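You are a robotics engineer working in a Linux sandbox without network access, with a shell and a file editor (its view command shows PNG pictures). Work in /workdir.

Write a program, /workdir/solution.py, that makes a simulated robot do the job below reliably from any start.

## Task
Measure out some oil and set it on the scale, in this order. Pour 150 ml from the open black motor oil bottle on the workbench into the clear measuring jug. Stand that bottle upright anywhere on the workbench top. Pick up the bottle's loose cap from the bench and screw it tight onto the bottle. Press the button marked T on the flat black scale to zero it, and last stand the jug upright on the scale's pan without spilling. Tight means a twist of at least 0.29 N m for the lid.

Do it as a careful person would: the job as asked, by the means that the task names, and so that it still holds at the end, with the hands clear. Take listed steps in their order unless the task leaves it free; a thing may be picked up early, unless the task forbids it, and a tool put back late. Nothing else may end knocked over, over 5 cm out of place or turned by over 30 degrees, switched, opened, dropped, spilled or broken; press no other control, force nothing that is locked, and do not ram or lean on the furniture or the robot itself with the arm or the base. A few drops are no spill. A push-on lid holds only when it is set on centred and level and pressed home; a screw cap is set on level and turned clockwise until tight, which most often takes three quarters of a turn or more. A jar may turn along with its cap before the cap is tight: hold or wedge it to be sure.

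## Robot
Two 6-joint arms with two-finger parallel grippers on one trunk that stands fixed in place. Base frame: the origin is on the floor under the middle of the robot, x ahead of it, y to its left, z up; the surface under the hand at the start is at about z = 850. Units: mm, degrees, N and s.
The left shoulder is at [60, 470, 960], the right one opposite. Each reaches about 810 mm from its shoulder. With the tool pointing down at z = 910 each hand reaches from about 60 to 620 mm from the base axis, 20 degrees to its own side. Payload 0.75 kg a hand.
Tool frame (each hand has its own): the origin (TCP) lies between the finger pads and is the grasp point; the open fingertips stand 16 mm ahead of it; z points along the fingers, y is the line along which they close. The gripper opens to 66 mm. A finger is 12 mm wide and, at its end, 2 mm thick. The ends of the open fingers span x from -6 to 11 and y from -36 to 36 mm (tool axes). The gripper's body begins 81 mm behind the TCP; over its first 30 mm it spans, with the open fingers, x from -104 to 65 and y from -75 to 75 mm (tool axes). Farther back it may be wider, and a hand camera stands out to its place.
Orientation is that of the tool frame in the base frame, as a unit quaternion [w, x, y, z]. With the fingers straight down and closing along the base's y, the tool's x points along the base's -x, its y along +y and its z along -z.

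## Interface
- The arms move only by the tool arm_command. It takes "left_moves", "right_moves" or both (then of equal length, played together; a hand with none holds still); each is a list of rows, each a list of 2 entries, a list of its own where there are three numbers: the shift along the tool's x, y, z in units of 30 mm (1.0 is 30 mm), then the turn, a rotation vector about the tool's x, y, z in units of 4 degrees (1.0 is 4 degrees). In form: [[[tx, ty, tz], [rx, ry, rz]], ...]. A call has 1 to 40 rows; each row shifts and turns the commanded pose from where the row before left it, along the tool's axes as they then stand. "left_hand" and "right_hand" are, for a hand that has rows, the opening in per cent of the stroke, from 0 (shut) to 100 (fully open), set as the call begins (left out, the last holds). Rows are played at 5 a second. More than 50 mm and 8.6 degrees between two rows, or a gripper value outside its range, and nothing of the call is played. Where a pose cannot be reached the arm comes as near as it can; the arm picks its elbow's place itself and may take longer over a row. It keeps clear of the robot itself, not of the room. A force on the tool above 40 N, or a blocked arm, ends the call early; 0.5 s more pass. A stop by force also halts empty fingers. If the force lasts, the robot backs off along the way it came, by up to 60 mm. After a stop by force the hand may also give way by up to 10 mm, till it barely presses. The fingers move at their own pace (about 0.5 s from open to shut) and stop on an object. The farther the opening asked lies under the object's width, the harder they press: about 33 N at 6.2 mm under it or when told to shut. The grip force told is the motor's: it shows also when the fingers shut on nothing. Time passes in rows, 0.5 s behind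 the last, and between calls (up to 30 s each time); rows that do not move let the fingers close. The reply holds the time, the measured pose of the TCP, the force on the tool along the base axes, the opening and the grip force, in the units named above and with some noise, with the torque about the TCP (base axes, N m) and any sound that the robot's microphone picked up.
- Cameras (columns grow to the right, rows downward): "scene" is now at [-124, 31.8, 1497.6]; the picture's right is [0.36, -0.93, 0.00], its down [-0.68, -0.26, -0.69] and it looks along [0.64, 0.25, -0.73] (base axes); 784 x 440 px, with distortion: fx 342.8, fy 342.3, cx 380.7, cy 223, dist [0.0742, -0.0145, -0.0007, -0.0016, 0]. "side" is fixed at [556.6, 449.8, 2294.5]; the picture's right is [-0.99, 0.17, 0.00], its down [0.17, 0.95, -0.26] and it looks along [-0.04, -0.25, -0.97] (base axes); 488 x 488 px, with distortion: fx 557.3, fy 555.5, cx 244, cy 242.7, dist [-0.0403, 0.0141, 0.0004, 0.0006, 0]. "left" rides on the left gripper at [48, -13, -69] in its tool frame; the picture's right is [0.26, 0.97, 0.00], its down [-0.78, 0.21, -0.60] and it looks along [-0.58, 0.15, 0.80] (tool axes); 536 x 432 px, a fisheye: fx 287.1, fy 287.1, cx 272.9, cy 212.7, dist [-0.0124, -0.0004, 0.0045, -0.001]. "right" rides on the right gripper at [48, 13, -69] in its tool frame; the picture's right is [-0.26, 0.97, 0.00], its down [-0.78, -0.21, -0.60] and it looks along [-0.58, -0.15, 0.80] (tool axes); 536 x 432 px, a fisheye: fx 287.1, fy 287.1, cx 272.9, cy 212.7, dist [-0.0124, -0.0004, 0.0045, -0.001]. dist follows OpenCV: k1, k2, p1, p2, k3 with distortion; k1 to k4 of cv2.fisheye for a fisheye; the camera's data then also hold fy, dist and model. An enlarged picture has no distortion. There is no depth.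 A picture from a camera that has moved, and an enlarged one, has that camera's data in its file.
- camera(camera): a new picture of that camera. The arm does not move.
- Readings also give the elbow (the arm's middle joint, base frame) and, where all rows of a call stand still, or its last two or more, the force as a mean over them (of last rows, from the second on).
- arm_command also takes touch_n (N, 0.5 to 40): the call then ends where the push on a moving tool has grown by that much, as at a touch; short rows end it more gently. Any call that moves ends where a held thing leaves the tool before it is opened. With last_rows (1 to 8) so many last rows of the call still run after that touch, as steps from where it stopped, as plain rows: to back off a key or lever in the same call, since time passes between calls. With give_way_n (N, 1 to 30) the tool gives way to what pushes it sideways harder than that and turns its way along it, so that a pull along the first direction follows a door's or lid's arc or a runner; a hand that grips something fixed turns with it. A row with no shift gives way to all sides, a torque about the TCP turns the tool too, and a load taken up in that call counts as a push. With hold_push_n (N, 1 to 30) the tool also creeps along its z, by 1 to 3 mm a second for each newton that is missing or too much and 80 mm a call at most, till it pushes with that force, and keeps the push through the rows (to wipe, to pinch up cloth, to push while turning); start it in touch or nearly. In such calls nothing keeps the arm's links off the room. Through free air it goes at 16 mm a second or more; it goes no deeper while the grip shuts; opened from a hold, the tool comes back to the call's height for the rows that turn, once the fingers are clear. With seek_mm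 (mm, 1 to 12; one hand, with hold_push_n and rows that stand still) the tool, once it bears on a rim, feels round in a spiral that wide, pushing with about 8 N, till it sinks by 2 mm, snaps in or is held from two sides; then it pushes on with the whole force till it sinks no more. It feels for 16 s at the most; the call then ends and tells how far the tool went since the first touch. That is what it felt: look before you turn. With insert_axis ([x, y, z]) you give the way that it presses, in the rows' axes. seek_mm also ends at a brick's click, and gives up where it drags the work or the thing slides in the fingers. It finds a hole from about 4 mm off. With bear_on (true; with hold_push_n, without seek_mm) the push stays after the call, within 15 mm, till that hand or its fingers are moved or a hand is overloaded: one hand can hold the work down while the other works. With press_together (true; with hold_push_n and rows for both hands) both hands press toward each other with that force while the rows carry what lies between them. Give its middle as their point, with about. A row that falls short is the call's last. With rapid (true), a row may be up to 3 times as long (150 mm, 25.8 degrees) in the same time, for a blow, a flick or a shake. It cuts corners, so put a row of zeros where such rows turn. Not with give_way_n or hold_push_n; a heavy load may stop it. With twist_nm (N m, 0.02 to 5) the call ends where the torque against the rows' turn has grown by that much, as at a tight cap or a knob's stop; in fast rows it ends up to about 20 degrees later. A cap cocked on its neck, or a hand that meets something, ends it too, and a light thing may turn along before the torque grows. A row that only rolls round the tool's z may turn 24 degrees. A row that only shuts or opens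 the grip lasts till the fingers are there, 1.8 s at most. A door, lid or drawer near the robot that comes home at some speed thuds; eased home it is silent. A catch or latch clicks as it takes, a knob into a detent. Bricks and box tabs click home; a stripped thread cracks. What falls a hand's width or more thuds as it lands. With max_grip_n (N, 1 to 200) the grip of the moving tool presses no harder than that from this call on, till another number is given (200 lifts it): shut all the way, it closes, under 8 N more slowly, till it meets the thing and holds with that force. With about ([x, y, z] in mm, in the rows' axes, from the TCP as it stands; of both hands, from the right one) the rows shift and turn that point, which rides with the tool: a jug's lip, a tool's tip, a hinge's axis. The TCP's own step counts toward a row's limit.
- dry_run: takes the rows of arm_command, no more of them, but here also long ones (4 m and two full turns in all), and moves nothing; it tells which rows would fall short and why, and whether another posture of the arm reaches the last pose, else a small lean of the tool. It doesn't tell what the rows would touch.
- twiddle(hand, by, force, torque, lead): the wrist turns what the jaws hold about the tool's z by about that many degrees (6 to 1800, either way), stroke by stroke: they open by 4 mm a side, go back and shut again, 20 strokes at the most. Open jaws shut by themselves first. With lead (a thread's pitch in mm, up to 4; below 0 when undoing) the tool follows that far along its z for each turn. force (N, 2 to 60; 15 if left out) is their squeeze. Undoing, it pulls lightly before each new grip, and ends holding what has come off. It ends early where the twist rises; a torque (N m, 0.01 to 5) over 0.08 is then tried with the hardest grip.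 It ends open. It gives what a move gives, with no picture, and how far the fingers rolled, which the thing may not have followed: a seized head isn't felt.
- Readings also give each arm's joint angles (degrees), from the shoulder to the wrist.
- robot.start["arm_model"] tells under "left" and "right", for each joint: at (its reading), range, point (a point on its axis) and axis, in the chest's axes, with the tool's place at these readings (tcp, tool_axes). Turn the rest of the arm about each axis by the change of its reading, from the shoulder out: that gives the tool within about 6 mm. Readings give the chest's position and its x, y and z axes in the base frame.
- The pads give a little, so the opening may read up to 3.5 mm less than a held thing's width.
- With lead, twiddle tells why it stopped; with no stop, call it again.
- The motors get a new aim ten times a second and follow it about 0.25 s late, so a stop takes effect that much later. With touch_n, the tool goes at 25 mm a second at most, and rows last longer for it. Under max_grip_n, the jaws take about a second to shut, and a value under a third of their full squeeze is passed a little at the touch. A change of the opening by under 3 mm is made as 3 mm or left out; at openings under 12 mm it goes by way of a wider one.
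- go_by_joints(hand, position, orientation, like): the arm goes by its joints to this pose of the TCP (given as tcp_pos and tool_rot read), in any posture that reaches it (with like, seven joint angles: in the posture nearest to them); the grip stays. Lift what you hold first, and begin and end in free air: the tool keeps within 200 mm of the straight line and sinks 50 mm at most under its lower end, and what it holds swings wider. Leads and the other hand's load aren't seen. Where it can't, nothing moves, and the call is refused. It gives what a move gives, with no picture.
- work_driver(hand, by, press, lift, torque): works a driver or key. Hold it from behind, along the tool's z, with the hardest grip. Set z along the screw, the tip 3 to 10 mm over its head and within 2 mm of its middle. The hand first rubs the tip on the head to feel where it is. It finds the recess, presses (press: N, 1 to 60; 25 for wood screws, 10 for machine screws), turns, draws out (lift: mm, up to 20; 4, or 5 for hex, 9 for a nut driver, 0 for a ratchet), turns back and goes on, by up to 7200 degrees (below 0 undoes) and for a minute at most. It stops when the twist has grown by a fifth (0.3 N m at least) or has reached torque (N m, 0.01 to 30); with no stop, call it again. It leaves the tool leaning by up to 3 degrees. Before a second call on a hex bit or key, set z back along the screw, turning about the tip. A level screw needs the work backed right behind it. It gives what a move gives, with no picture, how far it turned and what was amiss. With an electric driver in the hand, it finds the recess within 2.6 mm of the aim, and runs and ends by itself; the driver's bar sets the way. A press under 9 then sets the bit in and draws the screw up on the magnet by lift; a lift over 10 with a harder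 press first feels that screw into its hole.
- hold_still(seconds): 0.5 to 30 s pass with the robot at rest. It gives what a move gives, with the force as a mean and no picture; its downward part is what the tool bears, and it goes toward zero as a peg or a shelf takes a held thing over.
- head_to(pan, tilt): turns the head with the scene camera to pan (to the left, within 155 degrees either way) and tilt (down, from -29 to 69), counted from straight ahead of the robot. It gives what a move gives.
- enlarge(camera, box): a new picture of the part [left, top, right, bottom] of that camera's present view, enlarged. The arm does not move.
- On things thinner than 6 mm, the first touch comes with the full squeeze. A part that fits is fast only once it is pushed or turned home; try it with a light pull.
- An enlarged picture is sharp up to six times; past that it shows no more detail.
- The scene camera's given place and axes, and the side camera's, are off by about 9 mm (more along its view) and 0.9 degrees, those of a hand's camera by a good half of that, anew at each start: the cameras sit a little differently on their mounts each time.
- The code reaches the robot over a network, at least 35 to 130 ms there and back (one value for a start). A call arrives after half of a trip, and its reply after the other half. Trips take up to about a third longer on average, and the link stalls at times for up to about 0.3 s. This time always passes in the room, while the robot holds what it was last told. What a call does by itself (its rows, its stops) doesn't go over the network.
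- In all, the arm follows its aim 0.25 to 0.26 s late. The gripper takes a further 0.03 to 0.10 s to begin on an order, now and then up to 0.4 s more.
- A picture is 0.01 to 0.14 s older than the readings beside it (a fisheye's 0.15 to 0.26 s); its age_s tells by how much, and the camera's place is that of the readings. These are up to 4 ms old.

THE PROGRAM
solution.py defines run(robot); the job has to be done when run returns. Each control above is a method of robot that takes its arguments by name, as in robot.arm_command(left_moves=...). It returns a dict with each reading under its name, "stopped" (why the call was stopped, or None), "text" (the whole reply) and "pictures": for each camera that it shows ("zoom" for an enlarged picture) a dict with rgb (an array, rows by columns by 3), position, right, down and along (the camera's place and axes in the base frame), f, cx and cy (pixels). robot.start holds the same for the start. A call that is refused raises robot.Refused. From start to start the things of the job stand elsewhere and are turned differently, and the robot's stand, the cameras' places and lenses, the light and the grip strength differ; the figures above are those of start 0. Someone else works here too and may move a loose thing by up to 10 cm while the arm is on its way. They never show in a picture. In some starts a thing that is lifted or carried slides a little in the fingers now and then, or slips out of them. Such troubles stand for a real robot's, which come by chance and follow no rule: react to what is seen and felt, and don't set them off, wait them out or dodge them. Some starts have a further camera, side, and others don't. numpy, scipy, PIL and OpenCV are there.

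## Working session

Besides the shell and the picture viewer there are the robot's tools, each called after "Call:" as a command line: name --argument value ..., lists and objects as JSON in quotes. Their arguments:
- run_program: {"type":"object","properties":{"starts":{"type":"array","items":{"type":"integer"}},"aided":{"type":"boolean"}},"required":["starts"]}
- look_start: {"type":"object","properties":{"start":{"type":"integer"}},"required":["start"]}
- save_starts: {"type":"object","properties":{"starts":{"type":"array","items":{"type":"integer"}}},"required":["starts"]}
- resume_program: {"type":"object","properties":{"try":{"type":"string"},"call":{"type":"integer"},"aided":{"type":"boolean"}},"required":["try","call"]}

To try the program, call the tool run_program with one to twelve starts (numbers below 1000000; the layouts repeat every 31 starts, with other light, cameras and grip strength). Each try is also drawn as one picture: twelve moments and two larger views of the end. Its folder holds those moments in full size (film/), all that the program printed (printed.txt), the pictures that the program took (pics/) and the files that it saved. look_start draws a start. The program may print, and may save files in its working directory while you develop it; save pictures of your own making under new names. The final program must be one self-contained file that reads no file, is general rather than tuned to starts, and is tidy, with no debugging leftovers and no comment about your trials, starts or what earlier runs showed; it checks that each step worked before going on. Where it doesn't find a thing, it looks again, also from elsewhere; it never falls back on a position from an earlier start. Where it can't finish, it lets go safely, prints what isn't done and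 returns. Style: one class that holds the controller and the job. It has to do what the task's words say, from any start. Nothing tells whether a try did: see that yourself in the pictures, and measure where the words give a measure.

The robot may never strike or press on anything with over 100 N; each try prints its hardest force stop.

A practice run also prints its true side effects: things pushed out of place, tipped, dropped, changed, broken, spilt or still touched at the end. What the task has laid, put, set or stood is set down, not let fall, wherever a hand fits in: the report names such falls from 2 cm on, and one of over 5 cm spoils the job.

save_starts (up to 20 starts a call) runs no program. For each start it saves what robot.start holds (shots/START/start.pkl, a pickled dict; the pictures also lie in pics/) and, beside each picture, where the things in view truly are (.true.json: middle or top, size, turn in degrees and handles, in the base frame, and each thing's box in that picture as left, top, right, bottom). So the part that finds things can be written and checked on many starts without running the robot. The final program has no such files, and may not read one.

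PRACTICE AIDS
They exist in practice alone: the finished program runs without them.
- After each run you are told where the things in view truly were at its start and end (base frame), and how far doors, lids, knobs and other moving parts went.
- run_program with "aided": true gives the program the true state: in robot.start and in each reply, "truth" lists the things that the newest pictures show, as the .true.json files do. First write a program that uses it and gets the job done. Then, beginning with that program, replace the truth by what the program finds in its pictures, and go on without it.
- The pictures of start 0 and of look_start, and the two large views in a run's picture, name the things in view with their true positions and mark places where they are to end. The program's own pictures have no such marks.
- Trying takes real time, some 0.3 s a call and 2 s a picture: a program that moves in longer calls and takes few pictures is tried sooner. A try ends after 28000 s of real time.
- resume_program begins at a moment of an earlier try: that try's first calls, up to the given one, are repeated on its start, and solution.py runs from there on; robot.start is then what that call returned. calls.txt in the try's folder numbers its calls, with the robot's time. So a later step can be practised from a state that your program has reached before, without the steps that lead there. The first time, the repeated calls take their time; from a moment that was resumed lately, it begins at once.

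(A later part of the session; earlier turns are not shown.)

```bash
cd /workdir; cat src/45_oil.py src/50_control.py
```

```text
# ---------------------------------------------------------------- the oil in the jug

OIL_ML = 150.0
JUG_FLOOR, JUG_BORE, JUG_FLARE = 4.5, 47.1, 0.0718


def yellowness(cam, points):
    colour = np.log(sample(cam["rgb"].astype(np.float32), project(cam, points)) + 8.0)
    return (colour[..., 0] + colour[..., 1]) / 2 - colour[..., 2]


def jug_tints(cam, jug):
    """How yellow the jug's floor is, and its far wall at each tenth of a mm of height."""
    floor = jug + UP * JUG_FLOOR + (level(np.arange(0, 360, 6))
                                    * 42 * np.sqrt(np.linspace(0.02, 1, 20))[:, None, None])
    heights = np.arange(0, 60, 0.1)[:, None, None]
    wall = (jug + UP * heights + (JUG_BORE + JUG_FLARE * heights)
            * level(bearing(jug - cam["p"]) + np.arange(-50, 50)))
    return yellowness(cam, floor), yellowness(cam, wall)


def jug_volume(height):
    """The ml that the jug holds up to this height over its foot."""
    top, bottom = JUG_BORE + JUG_FLARE * height, JUG_BORE + JUG_FLARE * JUG_FLOOR
    return np.pi * (top ** 3 - bottom ** 3) / (3000 * JUG_FLARE)


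def oil_volume(tints, empty):
    """The ml in the jug, by how far up its far wall it is yellower than when it was empty."""
    wet = np.mean(tints[0] - empty[0] > 0.12)
    if wet < 0.4:
        return 20.0 * wet
    profile = np.sort(tints[1] - empty[1], axis=1)[:, 20:80].mean(1)
    below, above = (np.convolve(profile, kernel, "valid") for kernel in
                    (np.r_[np.zeros(20), np.ones(20)], np.r_[np.ones(20), np.zeros(20)]))
    return max(float(jug_volume(0.1 * (np.argmax(below - 1.3 * above) + 19.5))), 20.0 * wet)


class OilJob:
    """The robot's controller and the job."""

    def __init__(self, robot):
        self.robot = robot
        self.state = dict(robot.start)
        self.arms = {hand: arm_of(robot.start, hand) for hand in HANDS}
        self.errors = {hand: np.zeros(17) for hand in HANDS}
        self.head_error = np.zeros(6)
        self.matched = []
        self.overview = self.tiles = self.grid = self.chart = self.chart_error = None
        self.strip, self.fixtures, self.things = None, [], {}
        self.held = {}
        self.empty_jug, self.poured = None, False

    # ------------------------------------------------------------ readings and moves

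    def call(self, name, **arguments):
        reply = getattr(self.robot, name)(**arguments)
        self.state.update(reply)
        return reply

    def joints(self, hand):
        return np.array(self.state[hand + "_joint angles"], float)[JOINTS]

    def read_pose(self, hand):
        w, x, y, z = self.state[hand + "_tool_rot"]
        return (np.array(self.state[hand + "_tcp_pos"], float),
                Rotation.from_quat([x, y, z, w]).as_matrix())

    def pose(self, hand):
        """Where the tool truly is."""
        return corrected(self.arms[hand], self.joints(hand), self.errors[hand],
                         self.read_pose(hand))

    def aim(self, hand, pose, like):
        """The read pose and joint angles at which the tool truly has this pose."""
        arm, errors = self.arms[hand], self.errors[hand]
        joints = arm_joints(arm, relative(arm_foot(arm, errors), pose), like)
        if joints is None:
            raise RuntimeError(f"a pose is out of the {hand} arm's reach")
        joints = joints - errors[:6]
        return arm_chain(arm, joints)[2:], joints

    def rows_through(self, hand, poses, speed, spin):
        """Rows that take the tool through true poses, at mm and degrees a second."""
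        rows, like = [], self.joints(hand)
        here, read = self.pose(hand), self.read_pose(hand)
        for pose in poses:
            distance, angle = gap(here, pose)
            count = int(max(1, np.ceil(5 * distance / speed), np.ceil(5 * angle / spin)))
            for i in range(1, count + 1):
                goal, like = self.aim(hand, blend(here, pose, i / count), like)
                rows.append([(read[1].T @ (goal[0] - read[0]) / 30).tolist(),
                             (turn_vector(read[1].T @ goal[1]) / 4).tolist()])
                read = goal
            here = pose
        return rows

    def play(self, hand, rows, **options):
        """Play rows; returns why they were stopped, or None."""
        for first in range(0, len(rows), 40):
            reply = self.call("arm_command", **{hand + "_moves": rows[first:first + 40]}, **options)
            if "left the tool" in (reply["stopped"] or ""):
                raise RuntimeError(f"the {self.held.pop(hand, ['load'])[0]} slipped from the hand")
            if reply["stopped"]:
                return reply["stopped"]
        return None

    def move(self, hand, *poses, speed=120.0, spin=30.0, **options):
        return self.play(hand, self.rows_through(hand, poses, speed, spin), **options)

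    def settle(self, hand, pose, within=1.0, tries=5):
        """Take up what the joints' friction has left of a move."""
        for _ in range(tries):
            distance, angle = gap(self.pose(hand), pose)
            if distance < within and angle < 0.5 * within:
                return
            if self.move(hand, blend(self.pose(hand), pose, 0.7), speed=60.0):
                return

    def go(self, hand, *poses, within=2.5, **pace):
        """Move through free air and come to rest at the last pose."""
        stopped = self.move(hand, *poses, **pace)
        if stopped:
            raise RuntimeError(f"the {hand} arm was stopped on its way: {stopped}")
        self.settle(hand, poses[-1], within)

    def set_joints(self, hand, joints):
        position, axes = arm_chain(self.arms[hand], joints)[2:]
        x, y, z, w = Rotation.from_matrix(axes).as_quat().tolist()
        reply = self.call("go_by_joints", hand=hand, position=position.tolist(),
                          orientation=[w, x, y, z], like=np.insert(joints, 2, 0.0).tolist())
        if reply["stopped"]:
            raise RuntimeError(f"the {hand} arm was stopped on its way: {reply['stopped']}")

    def swing(self, hand, pose):
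        """Go to a pose by the joints, high over the bench, into the unflipped wrist posture."""
        joints = self.aim(hand, pose, None)[1]
        try:
            self.set_joints(hand, joints)
        except self.robot.Refused:
            high = self.aim(hand, self.polar_pose(hand, 0, 400, SAFE_Z + 40, lean=40), None)[1]
            self.set_joints(hand, np.r_[(joints[0] + self.joints(hand)[0]) / 2, high[1:]])
            self.set_joints(hand, joints)

    def grip(self, hand, opening, rows=4, **options):
        """Set the opening in mm; returns the opening that the fingers got to."""
        self.play(hand, [STILL] * rows, **{hand + "_hand": min(100.0, opening / 0.66)}, **options)
        return self.state[hand + "_opening"]

    def polar_pose(self, hand, outward, radius, z, heading=0.0, lean=0.0, roll=0.0):
        """A pose given from the shoulder; angles count toward the arm's own side."""
        shoulder = self.arms[hand]["shoulder"]
        side = np.sign(shoulder[1])
        return (at_height(shoulder + level(side * outward) * radius, z),
                tool_axes(side * (outward + heading), lean, side * roll))

    def park(self, hand):
        self.swing(hand, self.polar_pose(hand, 35, 260, BENCH_Z + 350))

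    # ------------------------------------------------------------ pictures

    def look(self):
        """A new overview from the head camera."""
        self.overview = camera_of(self.call("camera", camera="scene")["pictures"]["scene"])
        return shifted(self.overview, self.head_error)

    def enlarge_raw(self, pixel, half):
        rows, columns = self.overview["rgb"].shape[:2]
        wide = half * columns / rows
        u, v = np.clip(pixel[0], wide, columns - wide), np.clip(pixel[1], half, rows - half)
        box = [int(round(x)) for x in (u - wide, v - half, u + wide, v + half)]
        return camera_of(self.call("enlarge", camera="scene", box=box)["pictures"]["zoom"])

    def enlarge(self, points, margin=10):
        """An enlarged picture from the head camera that holds these points."""
        uv = project(shifted(self.overview, self.head_error), np.reshape(points, (-1, 3)))
        low, high = uv.min(0), uv.max(0)
        rows, columns = self.overview["rgb"].shape[:2]
        half = max((high - low) * [rows / columns, 1]) / 2 + margin
        half = np.clip(half, rows / 12, rows / 2)
        return shifted(self.enlarge_raw((low + high) / 2, half), self.head_error)

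    def hand_picture(self, hand):
        self.call("hold_still", seconds=0.5)
        return camera_of(self.call("camera", camera=hand)["pictures"][hand])

    def hand_view(self, hand, raw):
        return hand_camera(self.arms[hand], self.joints(hand), self.errors[hand], raw)

    # ------------------------------------------------------------ calibration

    def chart_bench(self):
        """Photograph the blue strip of the bench and keep the pattern of its paint."""
        coarse = level_grid((150, 800), (-700, 800), BENCH_Z, 5.0)
        image, seen = drape([self.look()], coarse)
        blue = blueness(blur(image, 1.0))
        paint = (blue > 0.4 * np.percentile(blue[seen], 90)) & seen
        paint = cv2.morphologyEx(paint.astype(np.uint8), cv2.MORPH_OPEN, disc(13))
        if paint.sum() < 2000:
            raise RuntimeError("the workbench is not in view")
        middle = np.median(coarse[paint > 0][:, 0])
        self.tiles = [self.enlarge_raw(project(self.overview, [middle, y, BENCH_Z]), 66)
                      for y in (330, 100, -130, -360, -590, 560)]
        self.grid = level_grid((middle - 220, middle + 220), (-720, 720), BENCH_Z)
        self.draw_chart()

    def draw_chart(self):
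        tiles = [shifted(tile, self.head_error) for tile in self.tiles]
        self.chart = paint_pattern(*drape(tiles, self.grid))[0]
        self.chart_error = self.head_error.copy()

    def match_picture(self, hand, raw):
        """Match a hand picture to the bench's chart and keep the matches for the calibration."""
        cam = self.hand_view(hand, raw)
        near = np.abs(self.grid[0, :, 1] - cam["p"][1]) < 520
        found = register(cam, self.grid[:, near], np.ascontiguousarray(self.chart[:, near]))
        if found is None:
            return False
        sights, targets = found
        head = shifted(self.overview, self.chart_error)
        self.matched.append({"hand": hand, "joints": self.joints(hand), "cam": raw,
                             "sights": sights, "head": unit(targets - head["p"]) @ head["R"],
                             "weights": match_weights(cam, sights, targets)})
        return True

    def match_misfit(self, match, head_error, errors):
        head = shifted(self.overview, head_error)
        cam = hand_camera(self.arms[match["hand"]], match["joints"], errors, match["cam"])
        targets = meet_level(head["p"], match["head"] @ head["R"].T, BENCH_Z)
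        return match["weights"] @ bench_misfit(cam, match["sights"], targets)

    def solve_calibration(self):
        """Fit the head camera's, the joints' and the mounts' errors to all matches."""
        arm_spread = [0.8, 0.8, 0.8, 2.5, 2, 2.5, 4, 4, 3, 0.3, 0.3, 5, 5, 6, 0.4, 0.4, 0.4]
        spread = np.r_[9, 9, 9, 0.7, 0.7, 0.7, arm_spread, arm_spread]
        place = {"left": np.s_[6:23], "right": np.s_[23:40]}

        def parts(x):
            return [self.match_misfit(m, x[:6], x[place[m["hand"]]]) for m in self.matched]

        x = np.r_[self.head_error, self.errors["left"], self.errors["right"]]
        while self.matched:
            x = least_squares(lambda x: np.concatenate(parts(x) + [x / spread]), x,
                              x_scale=spread, max_nfev=12).x
            badness = [np.sqrt(np.mean(part ** 2)) for part in parts(x)]
            if max(badness) < 2.0:
                break
            del self.matched[int(np.argmax(badness))]
        self.head_error = x[:6]
        self.errors = {hand: x[place[hand]] for hand in HANDS}

    def calibrate(self):
        """Let both hand cameras see the bench from several postures, high above the things."""
        self.call("head_to", pan=6.0, tilt=47.0)
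        for hand in HANDS:
            self.park(hand)
        self.chart_bench()
        postures = [(-35, 350, 0, 0, 0), (-35, 370, 0, 0, 85), (-30, 400, 0, 0, -85),
                    (-50, 470, -10, 25, 0), (-25, 330, -55, 35, 0), (-35, 520, 0, 80, 150),
                    (-5, 400, 0, 10, 140), (-45, 430, 35, 35, -120), (-15, 450, -35, 70, -140)]
        for hand in HANDS:
            for outward, radius, heading, lean, roll in postures:
                z = BENCH_Z + 290 + 0.7 * lean
                self.swing(hand, self.polar_pose(hand, outward, radius, z, heading, lean, roll))
                self.match_picture(hand, self.hand_picture(hand))
            self.park(hand)
        self.solve_calibration()
        for hand in HANDS:
            if sum(match["hand"] == hand for match in self.matched) < 4:
                raise RuntimeError(f"the {hand} hand camera could not be matched to the bench")
        self.draw_chart()
```

```bash
cd /workdir; cat src/55_world.py src/57_plan.py
```

```text
    # ------------------------------------------------------------ the things on the bench

    def survey_bench(self):
        """Find the front and back of the blue strip, the clutter behind it and the vice."""
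        cam = self.look()
        grid = level_grid((100, 850), (-450, 900), BENCH_Z, 3.0)
        image, seen = drape([cam], grid)
        blue = blueness(blur(image, 1.0))
        share = ((blue > 0.4 * np.percentile(blue[seen], 90)) & seen).mean(1)
        rows = cv2.connectedComponents((share > 0.5 * share.max()).astype(np.uint8)[None])[1][0]
        xs = grid[rows == np.bincount(rows[rows > 0]).argmax(), 0, 0]
        back = float(xs.max())
        self.strip = (max(float(xs.min()) + 20, back - 300), back)
        self.fixtures = [(standing([back, 0]), (15, 900, 2000, 0, 75, 0)),
                         (standing([back, 0]), (150, 900, 2000, 0, 450, 0))]
        red = (redness(image)[..., 0] > 0.2) & seen & (grid[..., 0] < back)
        red = cv2.morphologyEx(red.astype(np.uint8), cv2.MORPH_OPEN, disc(3))
        count, labels, stats, _ = cv2.connectedComponentsWithStats(red)
        for label in range(1, count):
            if stats[label, cv2.CC_STAT_AREA] > 1000:
                spots = grid[labels == label]
                edge = spots[:, 1].min()
                far = spots[spots[:, 1] < edge + 25, 0].max()
                self.fixtures += [(standing([far, edge + 200]), (-170, 5, 200, 0, 22, 0)),
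                                  (standing([far, edge + 200]), (-330, 5, 175, 0, 95, 0))]

    def zoom_on(self, name, pose, margin=6):
        return self.enlarge(placed(pose, thing_points(name)), margin)

    def locate(self, name, cam, guess, span=15.0):
        """The pose of a standing thing near a guess, and the share of its outline that fits."""
        x, y, z = guess[0]
        thing = THINGS[name]
        for pose in search(cam, thing, (x - span, x + span), (y - span, y + span), 1.5, 1, z):
            return fit_outline([cam], thing, pose, [10, 10, 0, 0, 0, 10 * (thing["period"] > 1)],
                               (5, 3, 2, 1.2))
        return guess, 0.0

    def find_with_head(self, name):
        x_range = (self.strip[0] - 10, self.strip[1] + 40)
        guesses = search(self.look(), THINGS[name], x_range, (-520, 700), 5.0, 4)
        return [self.locate(name, self.zoom_on(name, guess, 12), guess) for guess in guesses]

    def find_with_hand(self, name, hand, outward):
        self.swing(hand, self.polar_pose(hand, outward, 400, BENCH_Z + 290))
        cam = self.hand_view(hand, self.hand_picture(hand))
        self.park(hand)
        x_range, y = (self.strip[0] - 10, self.strip[1] + 40), cam["p"][1]
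        guesses = search(cam, THINGS[name], x_range, (y - 250, y + 250), 4.0, 4)
        return [self.locate(name, cam, guess) for guess in guesses]

    def find(self, name):
        """Find a thing on the bench, from the head and failing that from the hands."""
        looks = [lambda: self.find_with_head(name)] * 2
        looks += [lambda h=hand, o=outward: self.find_with_hand(name, h, o)
                  for hand in HANDS if hand not in self.held for outward in (-50, -20, 10)]
        for look in looks:
            pose, share = max(look(), key=lambda fit: fit[1], default=(None, 0.0))
            if share >= THINGS[name]["enough"]:
                self.things[name] = pose
                return pose
        raise RuntimeError(f"the {name} was not found")

    def room(self, points, ignore=()):
        """The least distance from these points to the bench, its fixtures and the things."""
        blocks = self.fixtures + [(pose, solid) for name, pose in self.things.items()
                                  if name not in ignore for solid in THINGS[name]["solids"]]
        gaps = [solid_distance(pose, solid, points).min() for pose, solid in blocks]
        return min(gaps + ([] if "bench" in ignore else [points[:, 2].min() - BENCH_Z]))

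    # ------------------------------------------------------------ thinking moves through

    def follow(self, hand, poses, joints):
        """The joint angles along straight moves through poses, or None where they break off."""
        arm, path = self.arms[hand], [joints]
        here = arm_chain(arm, joints)[2:]
        for pose in poses:
            distance, angle = gap(here, pose)
            count = int(max(distance / 25, angle / 8)) + 1
            for i in range(1, count + 1):
                joints = arm_joints(arm, blend(here, pose, i / count), path[-1])
                if joints is None or np.abs(joints - path[-1]).max() > 45:
                    return None
                path.append(joints)
            here = pose

    def ease(self, hand, path):
        """How well joint angles keep from their ends and from a straight wrist; 1 is enough."""
        if path is None:
            return -9.0
        low, high = self.arms[hand]["range"].T
        return float(min((path - low).min() / 10, (high - path).min() / 10,
                         (np.abs(path[:, 4]).min() - 8) / 10, (160 - path[:, 2].max()) / 10,
                         (path[:, 2].min() - 15) / 15))

    def swept(self, hand, path, tool_points):
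        """Points of the forearm and of what rides on the tool, along joint angles."""
        parts = []
        for joints in path:
            elbow, wrist, *tool = arm_chain(self.arms[hand], joints)
            side = unit(np.cross(wrist - elbow, UP))
            under = unit(np.cross(wrist - elbow, side))
            parts += [placed(tool, tool_points)]
            parts += [np.linspace(elbow, wrist, 16) + 38 * v for v in (side, -side, under, -under)]
        return np.concatenate(parts)

    def rate(self, hand, path, tool_points, ignore=()):
        """Rate a path by its joints and its distance from things; 1 is enough."""
        ease = self.ease(hand, path)
        if ease < 0.5:
            return ease
        return min(ease, self.room(self.swept(hand, path, tool_points), ignore) / 15)

    def rate_sight(self, path):
        """Rate how well the pouring arm keeps out of the head's view of the oil; 1 is enough."""
        eye = self.overview["p"]
        oil = meet_level(eye, self.things["jug"][0] + 15 * UP - eye, BENCH_Z)
        hidden = meet_level(eye, self.swept("left", path, HAND_WITH_BOTTLE) - eye, BENCH_Z)
        return (np.linalg.norm(hidden - oil, axis=1).min() - 55) / 15

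    def pour_ways(self):
        """The ways to tip the bottle over the jug, rated and with the best first."""
        rated = []
        for lift in (0, 55, 125):
            for heading in (-40, -25, -55, -10, -70):
                way = self.things["jug"][0], heading, lift
                poses = [compose(pour_pose(way, tilt), SIDE_GRASP) for tilt in (0, 30, 55, 80, 110)]
                joints = arm_joints(self.arms["left"], poses[0])
                if joints is not None and joints[4] < 0:
                    path = self.follow("left", poses, joints)
                    rating = self.rate("left", path, HAND_WITH_BOTTLE, ["bottle"])
                    if rating > 0:
                        rated.append((min(rating, self.rate_sight(path[len(path) // 2:])), way))
        return sorted(rated, key=lambda entry: -min(entry[0], 1.0))

    def choose_way(self, ways, joints):
        """The best of the ways for a bottle that is held at these joint angles, with its rating."""
        best = -9.0, None
        for rating, way in ways:
            if min(rating, 1.0) > max(best[0], 0.3):
                start = compose(pour_pose(way, 0), SIDE_GRASP)
                place, axes = arm_chain(self.arms["left"], joints)[2:]
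                path = self.follow("left", [(at_height(place, start[0][2]), axes), start], joints)
                rating = min(rating, self.rate("left", path, HAND_WITH_BOTTLE, ["bottle"]))
                if rating > best[0] and path is not None and path[-1, 4] < 0:
                    best = rating, way
        return best

    def rate_side_grasp(self, bottle, ways):
        """Rate taking a bottle that stands like this from the side and pouring from it."""
        grasp = compose(bottle, SIDE_GRASP)
        joints = arm_joints(self.arms["left"], raised(grasp, 170))
        if joints is None or abs(joints[3]) > 50 or joints[4] > 0:
            return -9.0
        down = self.follow("left", [grasp, raised(grasp, 40)], joints)
        rating = self.rate("left", down, OPEN_HAND, ["bottle"])
        return rating if rating < 0.5 else min(rating, self.choose_way(ways, down[-1])[0])

    def rate_place(self, bottle):
        """Rate a place for the bottle by the room that it leaves and by the reach to its mouth."""
        points = placed(bottle, thing_points("bottle"))
        reach = np.linalg.norm((bottle[0] - self.arms["left"]["shoulder"])[:2])
        to_cap = np.linalg.norm((points - self.things["cap"][0])[:, :2], axis=1).min()
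        return min(self.room(points, ["bottle", "bench"]) / 25, to_cap / 70, (490 - reach) / 20,
                   (points[:, 0].min() - self.strip[0]) / 20)

    def place_for_bottle(self, ways):
        """A pose from which the bottle can be poured and in which it can be capped."""
        shoulder = self.arms["left"]["shoulder"]
        poses = [standing(shoulder + level(angle) * reach, angle + askew)
                 for askew in (0, -12, 12) for reach in (440, 420, 460, 400)
                 for angle in range(-70, 25, 3)]
        rated = sorted([(min(self.rate_place(pose), 1.5), pose) for pose in poses],
                       key=lambda entry: -round(entry[0], 1))
        best = 0.4, None
        for rating, pose in rated:
            if min(rating, 0.95) > best[0]:
                best = max(best, (min(rating, self.rate_side_grasp(pose, ways)), pose),
                           key=lambda entry: entry[0])
        return best[1]

    def radial(self, hand, pose):
        """The heading from a shoulder to a standing thing, in that thing's axes."""
        return bearing(pose[0] - self.arms[hand]["shoulder"]) - heading_of(pose)

    def way_down(self, hand, pose, ignore=(), tool_points=OPEN_HAND):
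        """The best way down to a pose from above all things: rating, top pose and end joints."""
        arm, best = self.arms[hand], (-9.0, None, None)
        inward = unit(at_height(arm["shoulder"] - pose[0], 0))
        for back in (0, 40, 80, 120, 170):
            top = at_height(pose[0] + back * inward, max(SAFE_Z, pose[0][2])), pose[1]
            joints = arm_joints(arm, top)
            path = None if joints is None else self.follow(hand, [pose], joints)
            rating = self.rate(hand, path, tool_points, ignore)
            if rating > best[0] + 0.1:
                best = rating, top, path[-1]
            if rating >= 1.2:
                break
        return best

    def choose_grasp(self, name, options, clear):
        """The first good one, or else the best, of options made of a hand, a grasp and a goal."""
        start, best = self.things[name], (0.6, None)
        for hand, grasp, goal in options:
            stops = [(start, 0)] + ([] if goal is None else [(start, 35), (goal, 20), (goal, 0)])
            poses = [raised(compose(pose, grasp), z) for pose, z in stops + [(stops[-1][0], clear)]]
            over = raised(poses[0], clear)
            joints = arm_joints(self.arms[hand], over)
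            if joints is None:
                continue
            rating = self.rate(hand, self.follow(hand, poses, joints), OPEN_HAND,
                               [name, "bench", "scale"])
            if rating > best[0]:
                rating = min(rating, self.way_down(hand, over, [name])[0])
                best = max(best, (rating, (hand, grasp, goal)), key=lambda entry: entry[0])
            if best[0] >= 1.2:
                break
        return best[1]

    def carry_path(self, name, start, goal, lifts):
        """Poses that take a standing thing to a goal as low as the things between them allow."""
        best = -np.inf, None
        across = np.cross(UP, unit(goal[0] - start[0] + 1e-6))
        for lift, aside in itertools.product(lifts, (0, 50, -50, 100, -100)):
            middle = blend(start, goal, 0.5)
            top = max(start[0][2], goal[0][2]) + lift
            poses = [(at_height(place, top), axes) for place, axes in
                     (start, (middle[0] + aside * across, middle[1]), goal)]
            stops = [blend(a, b, share) for a, b in zip(poses, poses[1:])
                     for share in np.linspace(0, 1, 8)]
            rooms = [self.room(placed(pose, thing_points(name)), [name, "bench"]) for pose in stops]
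            spare = min(rooms) - min(18.0, rooms[0] - 2, rooms[-1] - 2)
            best = max(best, (spare, poses), key=lambda entry: entry[0])
            if spare >= 0:
                break
        return best[1]

    def free_spots(self, name, radius):
        """Places on the blue strip with this much room round them, the nearest to a thing first."""
        spots = level_grid((self.strip[0] + 35, self.strip[1] - 40), (-400, 650), BENCH_Z, 30.0)
        spots = [spot for spot in spots.reshape(-1, 3)
                 if self.room(spot + UP * np.c_[[15, 80, 140]], [name, "bench"]) > radius]
        return sorted(spots, key=lambda spot: np.linalg.norm(spot - self.things[name][0]))
```

```bash
cd /workdir; cat src/60_handling.py src/70_pour.py
```

```text
    # ------------------------------------------------------------ taking and setting down

    def come_down(self, hand, pose, ignore=()):
        """Swing over a pose, high above the things, and go down to it."""
        rating, top, _ = self.way_down(hand, pose, ignore)
        if rating < 0.3:
            raise RuntimeError(f"the {hand} hand has no free way down")
        self.swing(hand, top)
        self.go(hand, pose, within=3.0)

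    def rise(self, hand):
        """Go straight up as far as the arm can, and on to a height above all things."""
        pose, joints = self.pose(hand), self.joints(hand)
        least = min(0.6, self.ease(hand, joints[None]) - 0.1)
        for clear in np.arange(SAFE_Z - pose[0][2], 10, -15):
            if self.ease(hand, self.follow(hand, [raised(pose, clear)], joints)) > least:
                self.move(hand, raised(pose, min(clear, 25)), speed=40.0)
                self.move(hand, raised(pose, clear), speed=80.0)
                break
        top = self.way_down(hand, self.pose(hand))[1]
        if top is not None and self.pose(hand)[0][2] < SAFE_Z - 15:
            self.move(hand, top)

    def descend(self, hand, goal, heights):
        """Come down on a pose in corrected stretches, minding what may be in the way."""
        for height in heights:
            for _ in range(2):
                if not self.move(hand, raised(goal, height), speed=40.0, touch_n=14.0):
                    break
            else:
                raise RuntimeError(f"something is in the {hand} hand's way")

    def look_again(self, name):
        """Refit a thing from the head; None if it is no longer where it was."""
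        known = self.things[name]
        pose, share = self.locate(name, self.zoom_on(name, known, 12), known)
        there = share >= 0.85 * THINGS[name]["enough"] and np.linalg.norm(pose[0] - known[0]) < 9
        return pose if there else None

    def refresh(self, *names):
        """Bring the places of standing things up to date, as far as the head can see them."""
        for name in names:
            pose = self.look_again(name)
            if pose is None:
                pose, share = max(self.find_with_head(name), key=lambda fit: fit[1])
                if share < THINGS[name]["enough"]:
                    continue
            self.things[name] = pose

    def look_down_at(self, name, hand):
        """Refit a thing from the hand that is over it, or else from the head."""
        cam, known = self.hand_view(hand, self.hand_picture(hand)), self.things[name]
        x, y, z = known[0]
        guesses = search(cam, THINGS[name], (x - 50, x + 50), (y - 50, y + 50), 4.0, 1, z)
        pose, share = max((self.locate(name, cam, guess, 6.0) for guess in guesses + [known]),
                          key=lambda fit: fit[1])
        if share < 0.75 * THINGS[name]["enough"] or np.linalg.norm(pose[0] - known[0]) > 9:
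            pose = self.look_again(name)
        if pose is not None and name == "bottle" and gap(pose, known)[1] > 90:
            pose = standing(pose[0], heading_of(pose) + 180, z)
        if pose is None or gap(pose, known)[1] > 12:
            raise RuntimeError(f"the {name} is no longer where it was")
        self.things[name] = pose
        return pose

    def close_on(self, name, hand, width):
        """Shut the fingers on a standing thing that is this wide between them."""
        if abs(self.grip(hand, 0, 6) - width) > (5.0 if width > 10 else 4.0):
            raise RuntimeError(f"the fingers did not close on the {name} as they should")
        if width < 10 and self.state[hand + "_opening"] < 0.3:
            raise RuntimeError(f"the fingers missed the {name}")
        self.held[hand] = name, relative(self.pose(hand), self.things[name])

    def take(self, name, hand, grasp, opening, width, clear):
        """Grip a standing thing from above, after a look at it from close by."""
        self.grip(hand, opening, 1)
        self.come_down(hand, raised(compose(self.things[name], grasp), clear), [name])
        at = compose(self.look_down_at(name, hand), grasp)
        self.go(hand, raised(at, clear - 18), speed=50.0, within=1.5)
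        self.descend(hand, at, np.linspace(clear - 18, 0, 4)[1:])
        self.close_on(name, hand, width)

    def held_pose(self, hand):
        return compose(self.pose(hand), self.held[hand][1])

    def holding_at(self, hand, pose):
        """The tool's pose that gives the held thing this pose."""
        return compose(pose, inverse(self.held[hand][1]))

    def check_held(self, hand):
        """See from the head how the held thing lies in the fingers now."""
        name, pose = self.held[hand][0], self.held_pose(hand)
        thing, cam = THINGS[name], self.zoom_on(name, pose, 12)
        grip = local(pose, self.pose(hand)[0])
        guesses = [raised(pose, -drop) for drop in (0, 6, 12)]
        for angle in (-7, 7):
            swivel = turn(angle * self.held[hand][1][1][0 if name == "jug" else 1])
            guesses.append(compose(pose, (grip - swivel @ grip, swivel)))
        fits = [fit_outline([cam], thing, guess, [4, 4, 4, 3, 3, 3], (6, 4, 2, 1.2))
                for guess in guesses]
        pose, share = max(fits, key=lambda fit: fit[1])
        if share < 0.7 * thing["enough"]:
            raise RuntimeError(f"the {name} is not seen in the hand")
        self.held[hand] = name, relative(self.pose(hand), pose)

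    def set_down(self, hand, goal):
        """Lower the held thing, which hangs just over its goal, till it stands, and let go."""
        name = self.held[hand][0]
        for _ in range(4):
            if name != "cap":
                self.check_held(hand)
            if self.held_pose(hand)[0][2] < goal[0][2] + 2.0:
                break
            self.move(hand, self.holding_at(hand, raised(goal, 7)), speed=25.0)
            self.move(hand, self.holding_at(hand, raised(goal, -2.5)), speed=12.0, touch_n=8.0)
        else:
            raise RuntimeError(f"the {name} could not be set down")
        self.things[name] = standing(self.held_pose(hand)[0], heading_of(goal), goal[0][2])
        self.let_go(hand)

    def let_go(self, hand):
        opening = self.state[hand + "_opening"]
        self.grip(hand, 30 if opening < 10 else 66)
        self.held.pop(hand, None)

    def carry(self, hand, goal, lifts):
        """Lift the held thing and take it upright to just over its goal."""
        name = self.held[hand][0]
        poses = self.carry_path(name, self.things[name], goal, lifts)
        self.go(hand, self.holding_at(hand, poses[0]), speed=40.0, within=4.0)
        if name != "cap":
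            self.check_held(hand)
        self.go(hand, *[self.holding_at(hand, pose) for pose in poses], speed=70.0, spin=20.0,
                within=4.0)

    def put_back(self, hand):
        """Stand the held thing where it was taken from, or near there if that place is taken."""
        name = self.held[hand][0]
        self.refresh(*[other for other in THINGS if other != name])
        home = self.things[name]
        if self.room(placed(home, thing_points(name)), [name, "bench"]) < 3:
            home = standing(next(iter(self.free_spots(name, 75)), home[0]), heading_of(home))
        low = self.holding_at(hand, raised(home, 20))
        if name == "cap":
            self.rise(hand)
            self.come_down(hand, low, [name])
        else:
            self.go(hand, raised(low, max(self.held_pose(hand)[0][2] - home[0][2] - 20, 0)), low,
                    speed=70.0, spin=20.0, within=4.0)
        self.set_down(hand, home)

    def shift(self, name, options, opening, width):
        """Take a thing to a handier place on the bench, by the best of these options."""
        choice = self.choose_grasp(name, options, 50)
        if choice is None:
            raise RuntimeError(f"the {name} is out of reach")
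        hand, grasp, goal = choice
        self.take(name, hand, grasp, opening, width, 50)
        self.carry(hand, goal, (20, 42, 110, 170))
        self.set_down(hand, goal)
        self.rise(hand)
        self.park(hand)

    def bottle_options(self, goal):
        """Hands, grips on the neck and goals for standing the bottle either way round at a goal."""
        bottle = self.things["bottle"]
        goals = sorted([goal, standing(goal[0], heading_of(goal) + 180)],
                       key=lambda end: gap(bottle, end)[1])
        return [(hand, grasp, end) for hand in HANDS
                for grasp in neck_grasps(self.radial(hand, bottle)) for end in goals]

    def jug_options(self, place):
        """Hands, pinches and goals for taking the jug to a place, turning it with the arm."""
        jug, options = self.things["jug"], []
        for hand in HANDS:
            swing = self.radial(hand, (place, jug[1])) - self.radial(hand, jug)
            goal = standing(place, heading_of(jug) + swing, place[2])
            options += [(hand, grasp, goal) for grasp in rim_grasps(self.radial(hand, jug))]
        return sorted(options, key=lambda option: round(option[1][1][2, 2], 1))

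    def cap_options(self):
        """Hands, leaning grips and goals for taking the cap to where it can be had from above."""
        cap, shoulder = self.things["cap"], self.arms["left"]["shoulder"]
        goals = [standing(spot) for spot in self.free_spots("cap", 50)
                 if 260 < np.linalg.norm((spot - shoulder)[:2]) < 500]
        roomy = (goal for goal in goals if any(
            self.room(placed(compose(goal, grasp), OPEN_HAND), ["cap", "bench"]) > 25
            for grasp in cap_grasps(self.radial("left", goal))))
        for goal in itertools.islice(roomy, 8):
            for hand in HANDS:
                for grasp in cap_grasps(self.radial(hand, cap), (30, 45))[:24]:
                    yield hand, grasp, goal

    # ------------------------------------------------------------ pouring

    def ready_bottle(self, ways):
        """Have the bottle stand where it can be taken from the side, and later be capped."""
        bottle = self.things["bottle"]
        for place in (bottle, standing(bottle[0], heading_of(bottle) + 180)):
            if min(self.rate_place(place), self.rate_side_grasp(place, ways)) >= 0.8:
                break
        else:
            place = self.place_for_bottle(ways)
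            if place is None:
                raise RuntimeError("there is no free place to work with the bottle")
            self.shift("bottle", self.bottle_options(place), 66, 2 * MOUTH_RADIUS)
        self.things["bottle"] = standing(self.things["bottle"][0], heading_of(place))

    def take_bottle(self):
        """Come down over the bottle with level fingers, grip its flat sides and lift it."""
        bottle = self.things["bottle"]
        self.grip("left", 66, 1)
        self.swing("left", (bottle[0] + UP * 295, tool_axes(heading_of(bottle), 10)))
        grasp = compose(self.look_down_at("bottle", "left"), SIDE_GRASP)
        self.swing("left", raised(grasp, 185))
        self.go("left", raised(grasp, 140), speed=60.0)
        if self.look_again("bottle") is None:
            raise RuntimeError("the bottle is no longer where it was")
        self.descend("left", grasp, (110, 90, 70, 50, 25, 0))
        self.close_on("bottle", "left", 57.0)
        self.go("left", raised(self.pose("left"), 35), speed=40.0, within=5.0)
        self.check_held("left")

    def tip_bottle(self, way, *tilts):
        self.go("left", *[self.holding_at("left", pour_pose(way, tilt)) for tilt in tilts],
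                speed=60.0, spin=12.0, within=4.0)

    def roll_bottle(self, angle):
        """Tip the bottle on or back by the wrist's last joint alone."""
        count = int(abs(angle) / 6.5) + 1
        if self.play("left", [[[0.0, 0.0, 0.0], [0.0, 0.0, angle / count / 4]]] * count):
            raise RuntimeError("the bottle met something over the jug")

    def read_jug(self):
        """The ml of oil in the jug, from a new picture."""
        jug, thing = self.things["jug"], THINGS["jug"]
        cam = self.zoom_on("jug", jug)
        pose, share = fit_outline([cam], thing, jug, [3, 3, 0, 0, 0, 0], (3, 1.2))
        if share < 0.6 * thing["enough"] or gap(pose, jug)[0] > 4:
            raise RuntimeError("the jug is no longer under the bottle")
        tints = jug_tints(cam, jug[0])
        self.empty_jug = self.empty_jug or tints
        return oil_volume(tints, self.empty_jug)

    def let_flow(self, way, volume):
        """Tip on in steps that keep the flow gentle, till the jug is about to have enough."""
        begun, rate, aimed = volume, 0.0, 0.0
        while volume + 1.2 * rate < OIL_ML:
            tilt, then = tilt_of(self.held_pose("left")), self.state["time_s"]
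            if tilt > 118:
                raise RuntimeError("the bottle holds too little oil")
            wanted = np.clip((OIL_ML - volume) / 6, 3.0, 13.0)
            step = 0.4 * (np.sqrt(wanted) - np.sqrt(rate)) + 0.02 * rate
            if volume < begun + 3 and wanted > 6:
                self.move("left", self.holding_at("left", pour_pose(way, tilt + 1.5 * step)))
                aimed = tilt
            elif tilt > aimed + 12:
                self.move("left", self.holding_at("left", pour_pose(way, tilt + step)))
                aimed = tilt
            else:
                self.roll_bottle(step)
            before, volume = volume, self.read_jug()
            rate = max(0.3 * rate + 0.7 * (volume - before) / (self.state["time_s"] - then), 0.0)

    def measure_out(self, way):
        """Pour, read the jug at rest, and top it up if it is short."""
        volume = self.read_jug()
        self.tip_bottle(way, 64)
        back = 0.0
        while volume < OIL_ML - 7:
            self.roll_bottle(back)
            try:
                self.let_flow(way, volume)
            finally:
                self.roll_bottle(-12.0 * ("left" in self.held))
            self.call("hold_still", seconds=3.0)
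            volume, back = self.read_jug(), 11.0
        return volume

    def pour_oil(self):
        if self.poured:
            return
        for name in THINGS:
            self.find(name)
        ways = self.pour_ways()
        self.ready_bottle(ways)
        self.take_bottle()
        self.refresh("jug")
        way = self.choose_way(self.pour_ways(), self.joints("left"))[1]
        if way is None:
            raise RuntimeError("the bottle cannot be brought over the jug")
        start, here = self.holding_at("left", pour_pose(way, 0)), self.pose("left")
        self.go("left", (at_height(here[0], start[0][2]), here[1]), start, speed=70.0, spin=20.0,
                within=5.0)
        self.check_held("left")
        self.tip_bottle(way, 30, 55)
        try:
            self.check_held("left")
            print(f"Poured about {self.measure_out(way):.0f} ml.")
            self.poured = True
        finally:
            if "left" in self.held:
                self.tip_bottle(way, 55, 30, 0)

    def stand_bottle(self):
        if "left" in self.held:
            self.put_back("left")
        self.rise("left")
        self.park("left")
        self.find("bottle")
```

```bash
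cd /workdir; cat src/75_cap.py src/80_scale.py src/90_job.py; cat dev/b.sh dev/mk.sh dev/harness.py dev/full.py dev/e13.py dev/s.sh dev/r.sh dev/lib.py; ls runs | tail -30
```

```text
    # ------------------------------------------------------------ capping

    def cap_on_neck(self):
        """The cap's height over the bottle's foot, if the head sees it on the neck, else None."""
        guess = raised(standing(self.things["bottle"][0]), CAP_TIGHT_Z + 1)
        cam, thing = self.zoom_on("cap", guess, 12), THINGS["cap"]
        fits = [fit_outline([cam], thing, raised(guess, z), [1, 1, 8, 0, 0, 0], (6, 4, 2, 1.2))
                for z in (0, 8, 16)]
        pose, share = max(fits, key=lambda fit: fit[1])
        return pose[0][2] - BENCH_Z if share > 0.8 * thing["enough"] else None

    def take_cap(self):
        """Grip the cap from straight above, after bringing it within easy reach if need be."""
        for _ in range(2):
            grasps = cap_grasps(self.radial("left", self.find("cap")))
            choice = self.choose_grasp("cap", itertools.product(["left"], grasps, [None]), 55)
            if choice is not None:
                self.take("cap", "left", choice[1], 62, CAP_WIDTH, 55)
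                self.rise("left")
                return
            self.shift("cap", self.cap_options(), 62, CAP_WIDTH)
        raise RuntimeError("the cap cannot be gripped from above")

    def over_neck(self, height):
        """The tool at this height over the bottle, with its wrist wound up for a long turn."""
        place = self.things["bottle"][0]
        return place + UP * height, tool_axes(bearing(place - self.arms["left"]["shoulder"]), 0, -160)

    def seat_cap(self):
        """Set the held cap level and centred on the neck."""
        self.come_down("left", self.over_neck(275), ["bottle"])
        cam = self.hand_view("left", self.hand_picture("left"))
        cap, share = fit_outline([cam], THINGS["cap"], self.held_pose("left"), [3, 3, 3, 2, 2, 0],
                                 (6, 4, 2, 1.2))
        if share < 0.7 * THINGS["cap"]["enough"]:
            raise RuntimeError("the cap is not seen in the hand")
        self.held["left"] = "cap", relative(self.pose("left"), cap)
        self.look_down_at("bottle", "left")

        def tool_at(height):
            place, axes = self.over_neck(height)
            return place - axes @ self.held["left"][1][0], axes

        self.go("left", tool_at(MOUTH_Z + 12), speed=30.0, within=1.5)
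        self.go("left", tool_at(MOUTH_Z + 5), speed=30.0, within=1.0)
        for height in (MOUTH_Z - 1, MOUTH_Z - 7, MOUTH_Z - 13):
            self.move("left", tool_at(height), speed=20.0)
        if self.held_pose("left")[0][2] - BENCH_Z > MOUTH_Z - 6:
            raise RuntimeError("the cap did not go over the neck")
        del self.held["left"]

    def regrip_cap(self, height):
        """Take the cap that sits on the neck anew, with the wrist wound up."""
        self.grip("left", 66, 1)
        self.come_down("left", self.over_neck(275), ["bottle"])
        self.look_down_at("bottle", "left")
        self.descend("left", self.over_neck(height + 18), (25, 12, 0))
        if abs(self.grip("left", 0, 6) - CAP_WIDTH) > 5:
            raise RuntimeError("the fingers did not close on the cap as they should")

    def screw_cap(self):
        """Turn the cap on as far as the wrist goes, pushing so that the bottle stays put."""
        room = self.joints("left")[5] - self.arms["left"]["range"][5, 0] - 6
        stopped = self.play("left", [[[0.0, 0.0, 0.0], [0.0, 0.0, room / 160]]] * 40,
                            hold_push_n=22, twist_nm=0.42)
        twist = self.state["left_moment"][2]
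        self.let_go("left")
        self.rise("left")
        self.park("left")
        return bool(stopped) or twist > 0.45

    def cap_bottle(self):
        self.find("bottle")
        if self.cap_on_neck() is None:
            self.take_cap()
            self.seat_cap()
        else:
            self.regrip_cap(self.cap_on_neck())
        for _ in range(4):
            tight = self.screw_cap()
            self.find("bottle")
            height = self.cap_on_neck()
            if height is None:
                raise RuntimeError("the cap is not on the bottle")
            if tight and height < CAP_TIGHT_Z + 3:
                return
            self.regrip_cap(height)
        raise RuntimeError("the cap does not get tight")

    # ------------------------------------------------------------ the scale

    def zero_scale(self):
        """Press the T button with the tips of the shut fingers."""
        scale = self.find("scale")
        self.refresh("jug")
        options = [(hand, (BUTTON - axes @ FINGERTIP, axes), None) for hand in HANDS[::-1]
                   for lean in (0, 20, 35) for aside in (0, -30, 30, -60, 60, -90, 90)
                   for axes in [tool_axes(self.radial(hand, scale) + aside, lean)]]
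        choice = self.choose_grasp("scale", options, 60)
        if choice is None:
            raise RuntimeError("the scale's button is out of reach")
        hand, press, _ = choice
        self.grip(hand, 0, 1)
        self.come_down(hand, raised(compose(scale, press), 60), ["scale"])
        press = compose(self.look_down_at("scale", hand), press)
        self.go(hand, raised(press, 25), speed=40.0, within=1.5)
        self.move(hand, raised(press, 10), speed=25.0)
        self.move(hand, raised(press, -6), speed=10.0, touch_n=8.0)
        heard = self.state["text"]
        self.rise(hand)
        self.park(hand)
        return heard

    def jug_on_pan(self):
        guess = standing(placed(self.things["scale"], PAN), 0, BENCH_Z + PAN_Z)
        pose, share = self.locate("jug", self.zoom_on("jug", guess, 20), guess, 25.0)
        return share > 0.85 * THINGS["jug"]["enough"] and gap(pose, guess)[0] < 22

    def weigh_jug(self):
        """Pinch the jug's wall and stand the jug in the middle of the pan."""
        place = placed(self.find("scale"), PAN)
        self.find("jug")
        choice = self.choose_grasp("jug", self.jug_options(place), 50)
        if choice is None:
            raise RuntimeError("the jug is out of reach")
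        hand, grasp, goal = choice
        self.take("jug", hand, grasp, 38, 1.5, 50)
        self.carry(hand, goal, (16, 40, 80))
        self.set_down(hand, goal)
        self.rise(hand)
        self.park(hand)
        if not self.jug_on_pan():
            raise RuntimeError("the jug is not seen on the pan")

    # ------------------------------------------------------------ the job

    def prepare(self):
        self.calibrate()
        self.survey_bench()

    def clear_hand(self, hand):
        """Set down what a hand holds, and take the hand out of the work."""
        if hand in self.held:
            try:
                self.put_back(hand)
            except (RuntimeError, self.robot.Refused):
                if hand in self.held:
                    drop = self.held_pose(hand)[0][2] - BENCH_Z + 3
                    self.move(hand, raised(self.pose(hand), -drop), speed=25.0, touch_n=12.0)
        self.let_go(hand)
        self.rise(hand)
        self.park(hand)

    def attempt(self, step, tries=5):
        """Do a step; after a mishap clear the hands, look again and begin the step anew."""
        for _ in range(tries):
            try:
                step()
                return True
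            except (RuntimeError, self.robot.Refused) as mishap:
                print(f"Mishap: {mishap}.")
            for hand in HANDS:
                try:
                    self.clear_hand(hand)
                except (RuntimeError, self.robot.Refused) as mishap:
                    print(f"Mishap: {mishap}.")
        return False

    def work(self):
        steps = [(self.prepare, "find the bench"), (self.pour_oil, "pour the oil"),
                 (self.stand_bottle, "stand the bottle"), (self.cap_bottle, "screw the cap on"),
                 (self.zero_scale, "zero the scale"), (self.weigh_jug, "stand the jug on the scale")]
        for number, (step, _) in enumerate(steps):
            if not self.attempt(step):
                print("Not done: " + ", ".join(words for _, words in steps[number:]) + ".")
                return
        print("The job is done.")


def run(robot):
    OilJob(robot).work()
#!/bin/bash
# build a dev program: all of src without its run(), the harness and the named parts
cd /workdir; (cat src/*.py | python3 -c "import sys; s=sys.stdin.read(); print(s[:s.rindex('def run(robot)')])"; cat dev/harness.py dev/full.py "$@") > solution.py; python3 -m py_compile solution.py && echo built
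#!/bin/bash
cd /workdir; cat "$@" > solution.py; python3 -m py_compile solution.py && echo built


import sys, pickle, time, traceback
np.set_printoptions(suppress=True, precision=1, linewidth=200)
class Dev(OilJob):
    def __init__(s, robot, saved=None):
        s.log=[]; s.truth={}; s.n=0; s.tag=''
        if saved is None: OilJob.__init__(s, robot)
        else:
            s.__dict__.update(saved); s.robot=robot; s.state.update(robot.start); s.log=[]; s.n=0
        s.see(robot.start)
    def see(s,r):
        for t in r.get('truth',[]) or []: s.truth[t['name']]=t
    def call(s, name, **kw):
        r=OilJob.call(s,name,**kw); s.n+=1; s.see(r)
        if r.get('pictures'): s.log.append((s.n,s.tag,{k:v for k,v in s.state.items() if k not in('pictures','truth','arm_model')},r['pictures'],dict(s.truth),s.head_error.copy(),dict(s.errors)))
        known=('time_s','left_','right_','chest','head pan','taken')
        ex=[l for l in r['text'].split('\n') if l and not l.startswith(known+('stops so far',)) and 'joints allow' not in l and 'of its own' not in l]
        hs=[h for h in HANDS if h+'_moves' in kw or kw.get('hand')==h]
        for h in hs:
            p,R=s.pose(h); o={k:v for k,v in kw.items() if k not in('left_moves','right_moves','position','orientation','like','hand')}
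            print(f"#{s.n} t={s.state['time_s']} {name} {h[0]} n={len(kw.get(h+'_moves',[]))} {o or ''} p={p} q={s.joints(h)} F={s.state[h+'_contact_force']} M={s.state[h+'_moment']} o={s.state[h+'_opening']} g={s.state[h+'_grasp_force']}")
        if ex or r.get('stopped'): print(f'#{s.n}   TEXT',ex,r.get('stopped'))
        return r
    def snapshot(s,name):
        pickle.dump({k:v for k,v in s.__dict__.items() if k not in('robot','log')},open(name+'.pkl','wb')); print('SNAP',name,'at call',s.n)
    def true(s,name,key='centre'): return np.array(s.truth[name][key],float)
    def tell(s,*names):
        s.look()
        for n in names: print('TRUTH',{k:v for k,v in s.truth[n].items() if k not in('size',)})
def harness(robot, body, saved=None):
    out=sys.stdout; sys.stdout=open('out.txt','w')
    d=Dev(robot, saved and pickle.load(open(saved,'rb')))
    try: body(d)
    except Exception: traceback.print_exc(file=sys.stdout); print('EXCEPTION',file=out)
    finally:
        pickle.dump(d.log,open('log.pkl','wb')); sys.stdout.flush(); sys.stdout=out
NAMES=('motor oil bottle','lid','measuring jug')
def attempt(s,step,tries=3):
    print('=== STEP',step.__name__,'t',s.state['time_s'],'real',round(time.time()-T0)); s.tag=step.__name__
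    ok=OilJob.attempt(s,step,tries)
    s.look(); print('=== END',step.__name__,ok,{n[:3]:(t.get('centre'),t.get('yaw'),t.get('tilt')) for n,t in s.truth.items() if n in NAMES or 'scale' in n})
    print('=== BELIEF',{n:(p[0].round(1).tolist(),round(heading_of(p))) for n,p in s.things.items()})
    if step.__name__=='weigh_jug' and 'scale' in s.things: s.tag='display'; s.enlarge(placed(s.things['scale'],np.array([[-86,0,18.]])))
    s.snapshot(step.__name__); sys.stdout.flush(); return ok
Dev.attempt=attempt
def logged(name,fmt):
    f=getattr(OilJob,name)
    def g(s,*a,**k):
        r=f(s,*a,**k); print('   >',name,fmt(s,a,r)); return r
    setattr(Dev,name,g)
logged('read_jug',lambda s,a,r:f"t={s.state['time_s']} tilt={tilt_of(s.held_pose('left')):.2f} V={r:.1f}")
logged('find',lambda s,a,r:f"{a[0]} {r[0]} {heading_of(r):.1f}")
logged('look_down_at',lambda s,a,r:f"{a[0]} {r[0]} {heading_of(r):.1f}")
logged('check_held',lambda s,a,r:f"{s.held[a[0]][0]} at {s.held_pose(a[0])[0]} tilt {tilt_of(s.held_pose(a[0])):.1f} tcp-in-thing {inverse(s.held[a[0]][1])[0]}")
logged('cap_on_neck',lambda s,a,r:f"{r}")
logged('screw_cap',lambda s,a,r:f"{r}")
logged('choose_way',lambda s,a,r:'') if False else None
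T0=time.time()
Dev.measure_out=lambda s,way: 0.0
def run(robot): harness(robot, lambda d: d.work())
#!/bin/bash
# short summary of runs: steps, mishaps, texts
for r in /workdir/runs/$1*; do echo "##### $(basename $r)"; grep -E "^(Mishap|Not done|The job|Poured|Traceback|[A-Za-z]*Error)|TEXT" $r/out.txt | grep -v -E "TEXT \['stops so far[^']*'\] None|changed by as much as|heard: click" | cut -c1-${2:-150} | uniq; done
#!/bin/bash
# r.sh RUN FROM TO [width]: calls FROM..TO of a run
awk -v a=$2 -v b=$3 '/^#[0-9]+/{n=substr($1,2)+0} n>=a&&n<=b' /workdir/runs/$1/out.txt | grep -v -E "TEXT \['stops so far[^']*'\] None" | sed -e "s/arm_command //; s/go_by_joints/gbj/; s/the force on the tool changed by as much.*/TOUCH/; s/  */ /g; s/'//g" | cut -c1-${4:-170}
import pickle, glob, sys, time
exec(''.join(open(f).read() for f in sorted(glob.glob('/workdir/src/[1-4]*.py'))))
np.set_printoptions(suppress=True,precision=2,linewidth=200)
def load(run): return pickle.load(open(run+'/log.pkl','rb'))
def scene_cam(e,key=None):
    p=e[3]; return shifted(camera_of(p.get('zoom',p.get('scene'))),e[5])
def ring(c,r,z,n=72): return at_height(c,z)+level(np.arange(n)*360/n)*r
def draw(im,cam,P,col=(0,255,0),s=1,dots=True):
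    uv=(project(cam,np.reshape(P,(-1,3)))+0.5)*s-0.5
    for u,v in uv:
        if abs(u)<1e4 and abs(v)<1e4: cv2.circle(im,(int(u*16),int(v*16)),14,col,-1,cv2.LINE_AA,4)
def big(cam,s=1,gamma=1.0):
    im=(255*(cam['rgb']/255.)**gamma).astype(np.uint8)
    return cv2.resize(im,None,fx=s,fy=s,interpolation=cv2.INTER_CUBIC)
def sheet(ims,cols,out='/workdir/view/a.png',scale=1):
    h=max(i.shape[0] for i in ims); w=max(i.shape[1] for i in ims); rows=(len(ims)+cols-1)//cols
    M=np.zeros((rows*h,cols*w,3),np.uint8)
    for k,i in enumerate(ims): M[(k//cols)*h:(k//cols)*h+i.shape[0],(k%cols)*w:(k%cols)*w+i.shape[1]]=i if i.ndim==3 else i[...,None]
    if scale!=1: M=cv2.resize(M,None,fx=scale,fy=scale,interpolation=cv2.INTER_AREA)
    cv2.imwrite(out,M[...,::-1])
def show(im,cam,thing,pose,s=1,col=(0,255,0)):
    pts=seen_outline(cam,thing['edges'],pose)[0]; draw(im,cam,placed(pose,pts),col,s)
def crop(im,uv,h):
    u,v=int(uv[0]),int(uv[1]); P=cv2.copyMakeBorder(im,h,h,h,h,cv2.BORDER_CONSTANT)
    u=min(max(u,0),im.shape[1]); v=min(max(v,0),im.shape[0]); return P[v:v+2*h,u:u+2*h]
exec(''.join(open(f).read() for f in sorted(glob.glob('/workdir/src/[5-9]*.py'))))
def job(path):
    J=OilJob.__new__(OilJob); J.__dict__.update(pickle.load(open(path,'rb'))); return J
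def plane(cam,pose,ur,vr,step=0.4,gamma=0.6,grid=20):
    U,V=np.meshgrid(np.arange(*ur,step),np.arange(vr[1],vr[0],-step)); im=drape([cam],placed(pose,np.stack([U,0*U,V],-1)))[0]
    im=(255*(im.clip(0,255)/255)**gamma).astype(np.uint8).copy(); o=im.copy()
    for u in range(-400,400,grid):
        x=int((u-ur[0])/step); y=int((vr[1]-u)/step)
        cv2.line(o,(x,0),(x,2000),(0,255,0),1); cv2.line(o,(0,y),(2000,y),(0,255,0),1); cv2.putText(im,str(u),(x,10),0,0.35,(255,0,0)); cv2.putText(im,str(u),(0,y),0,0.35,(255,0,0))
    return cv2.addWeighted(im,0.75,o,0.25,0)
007_start17
008_start1
008_start19
008_start4
009_start1
010_start4
011_start4
012_start4
013_start14
013_start17
013_start20
013_start22
013_start23
013_start25
013_start3
013_start7
014_start3
015_start3
016_start3
017_start3
018_start3
019_start3
020_start100
020_start101
020_start103
020_start106
020_start110
020_start114
021_start100
022_start100
```

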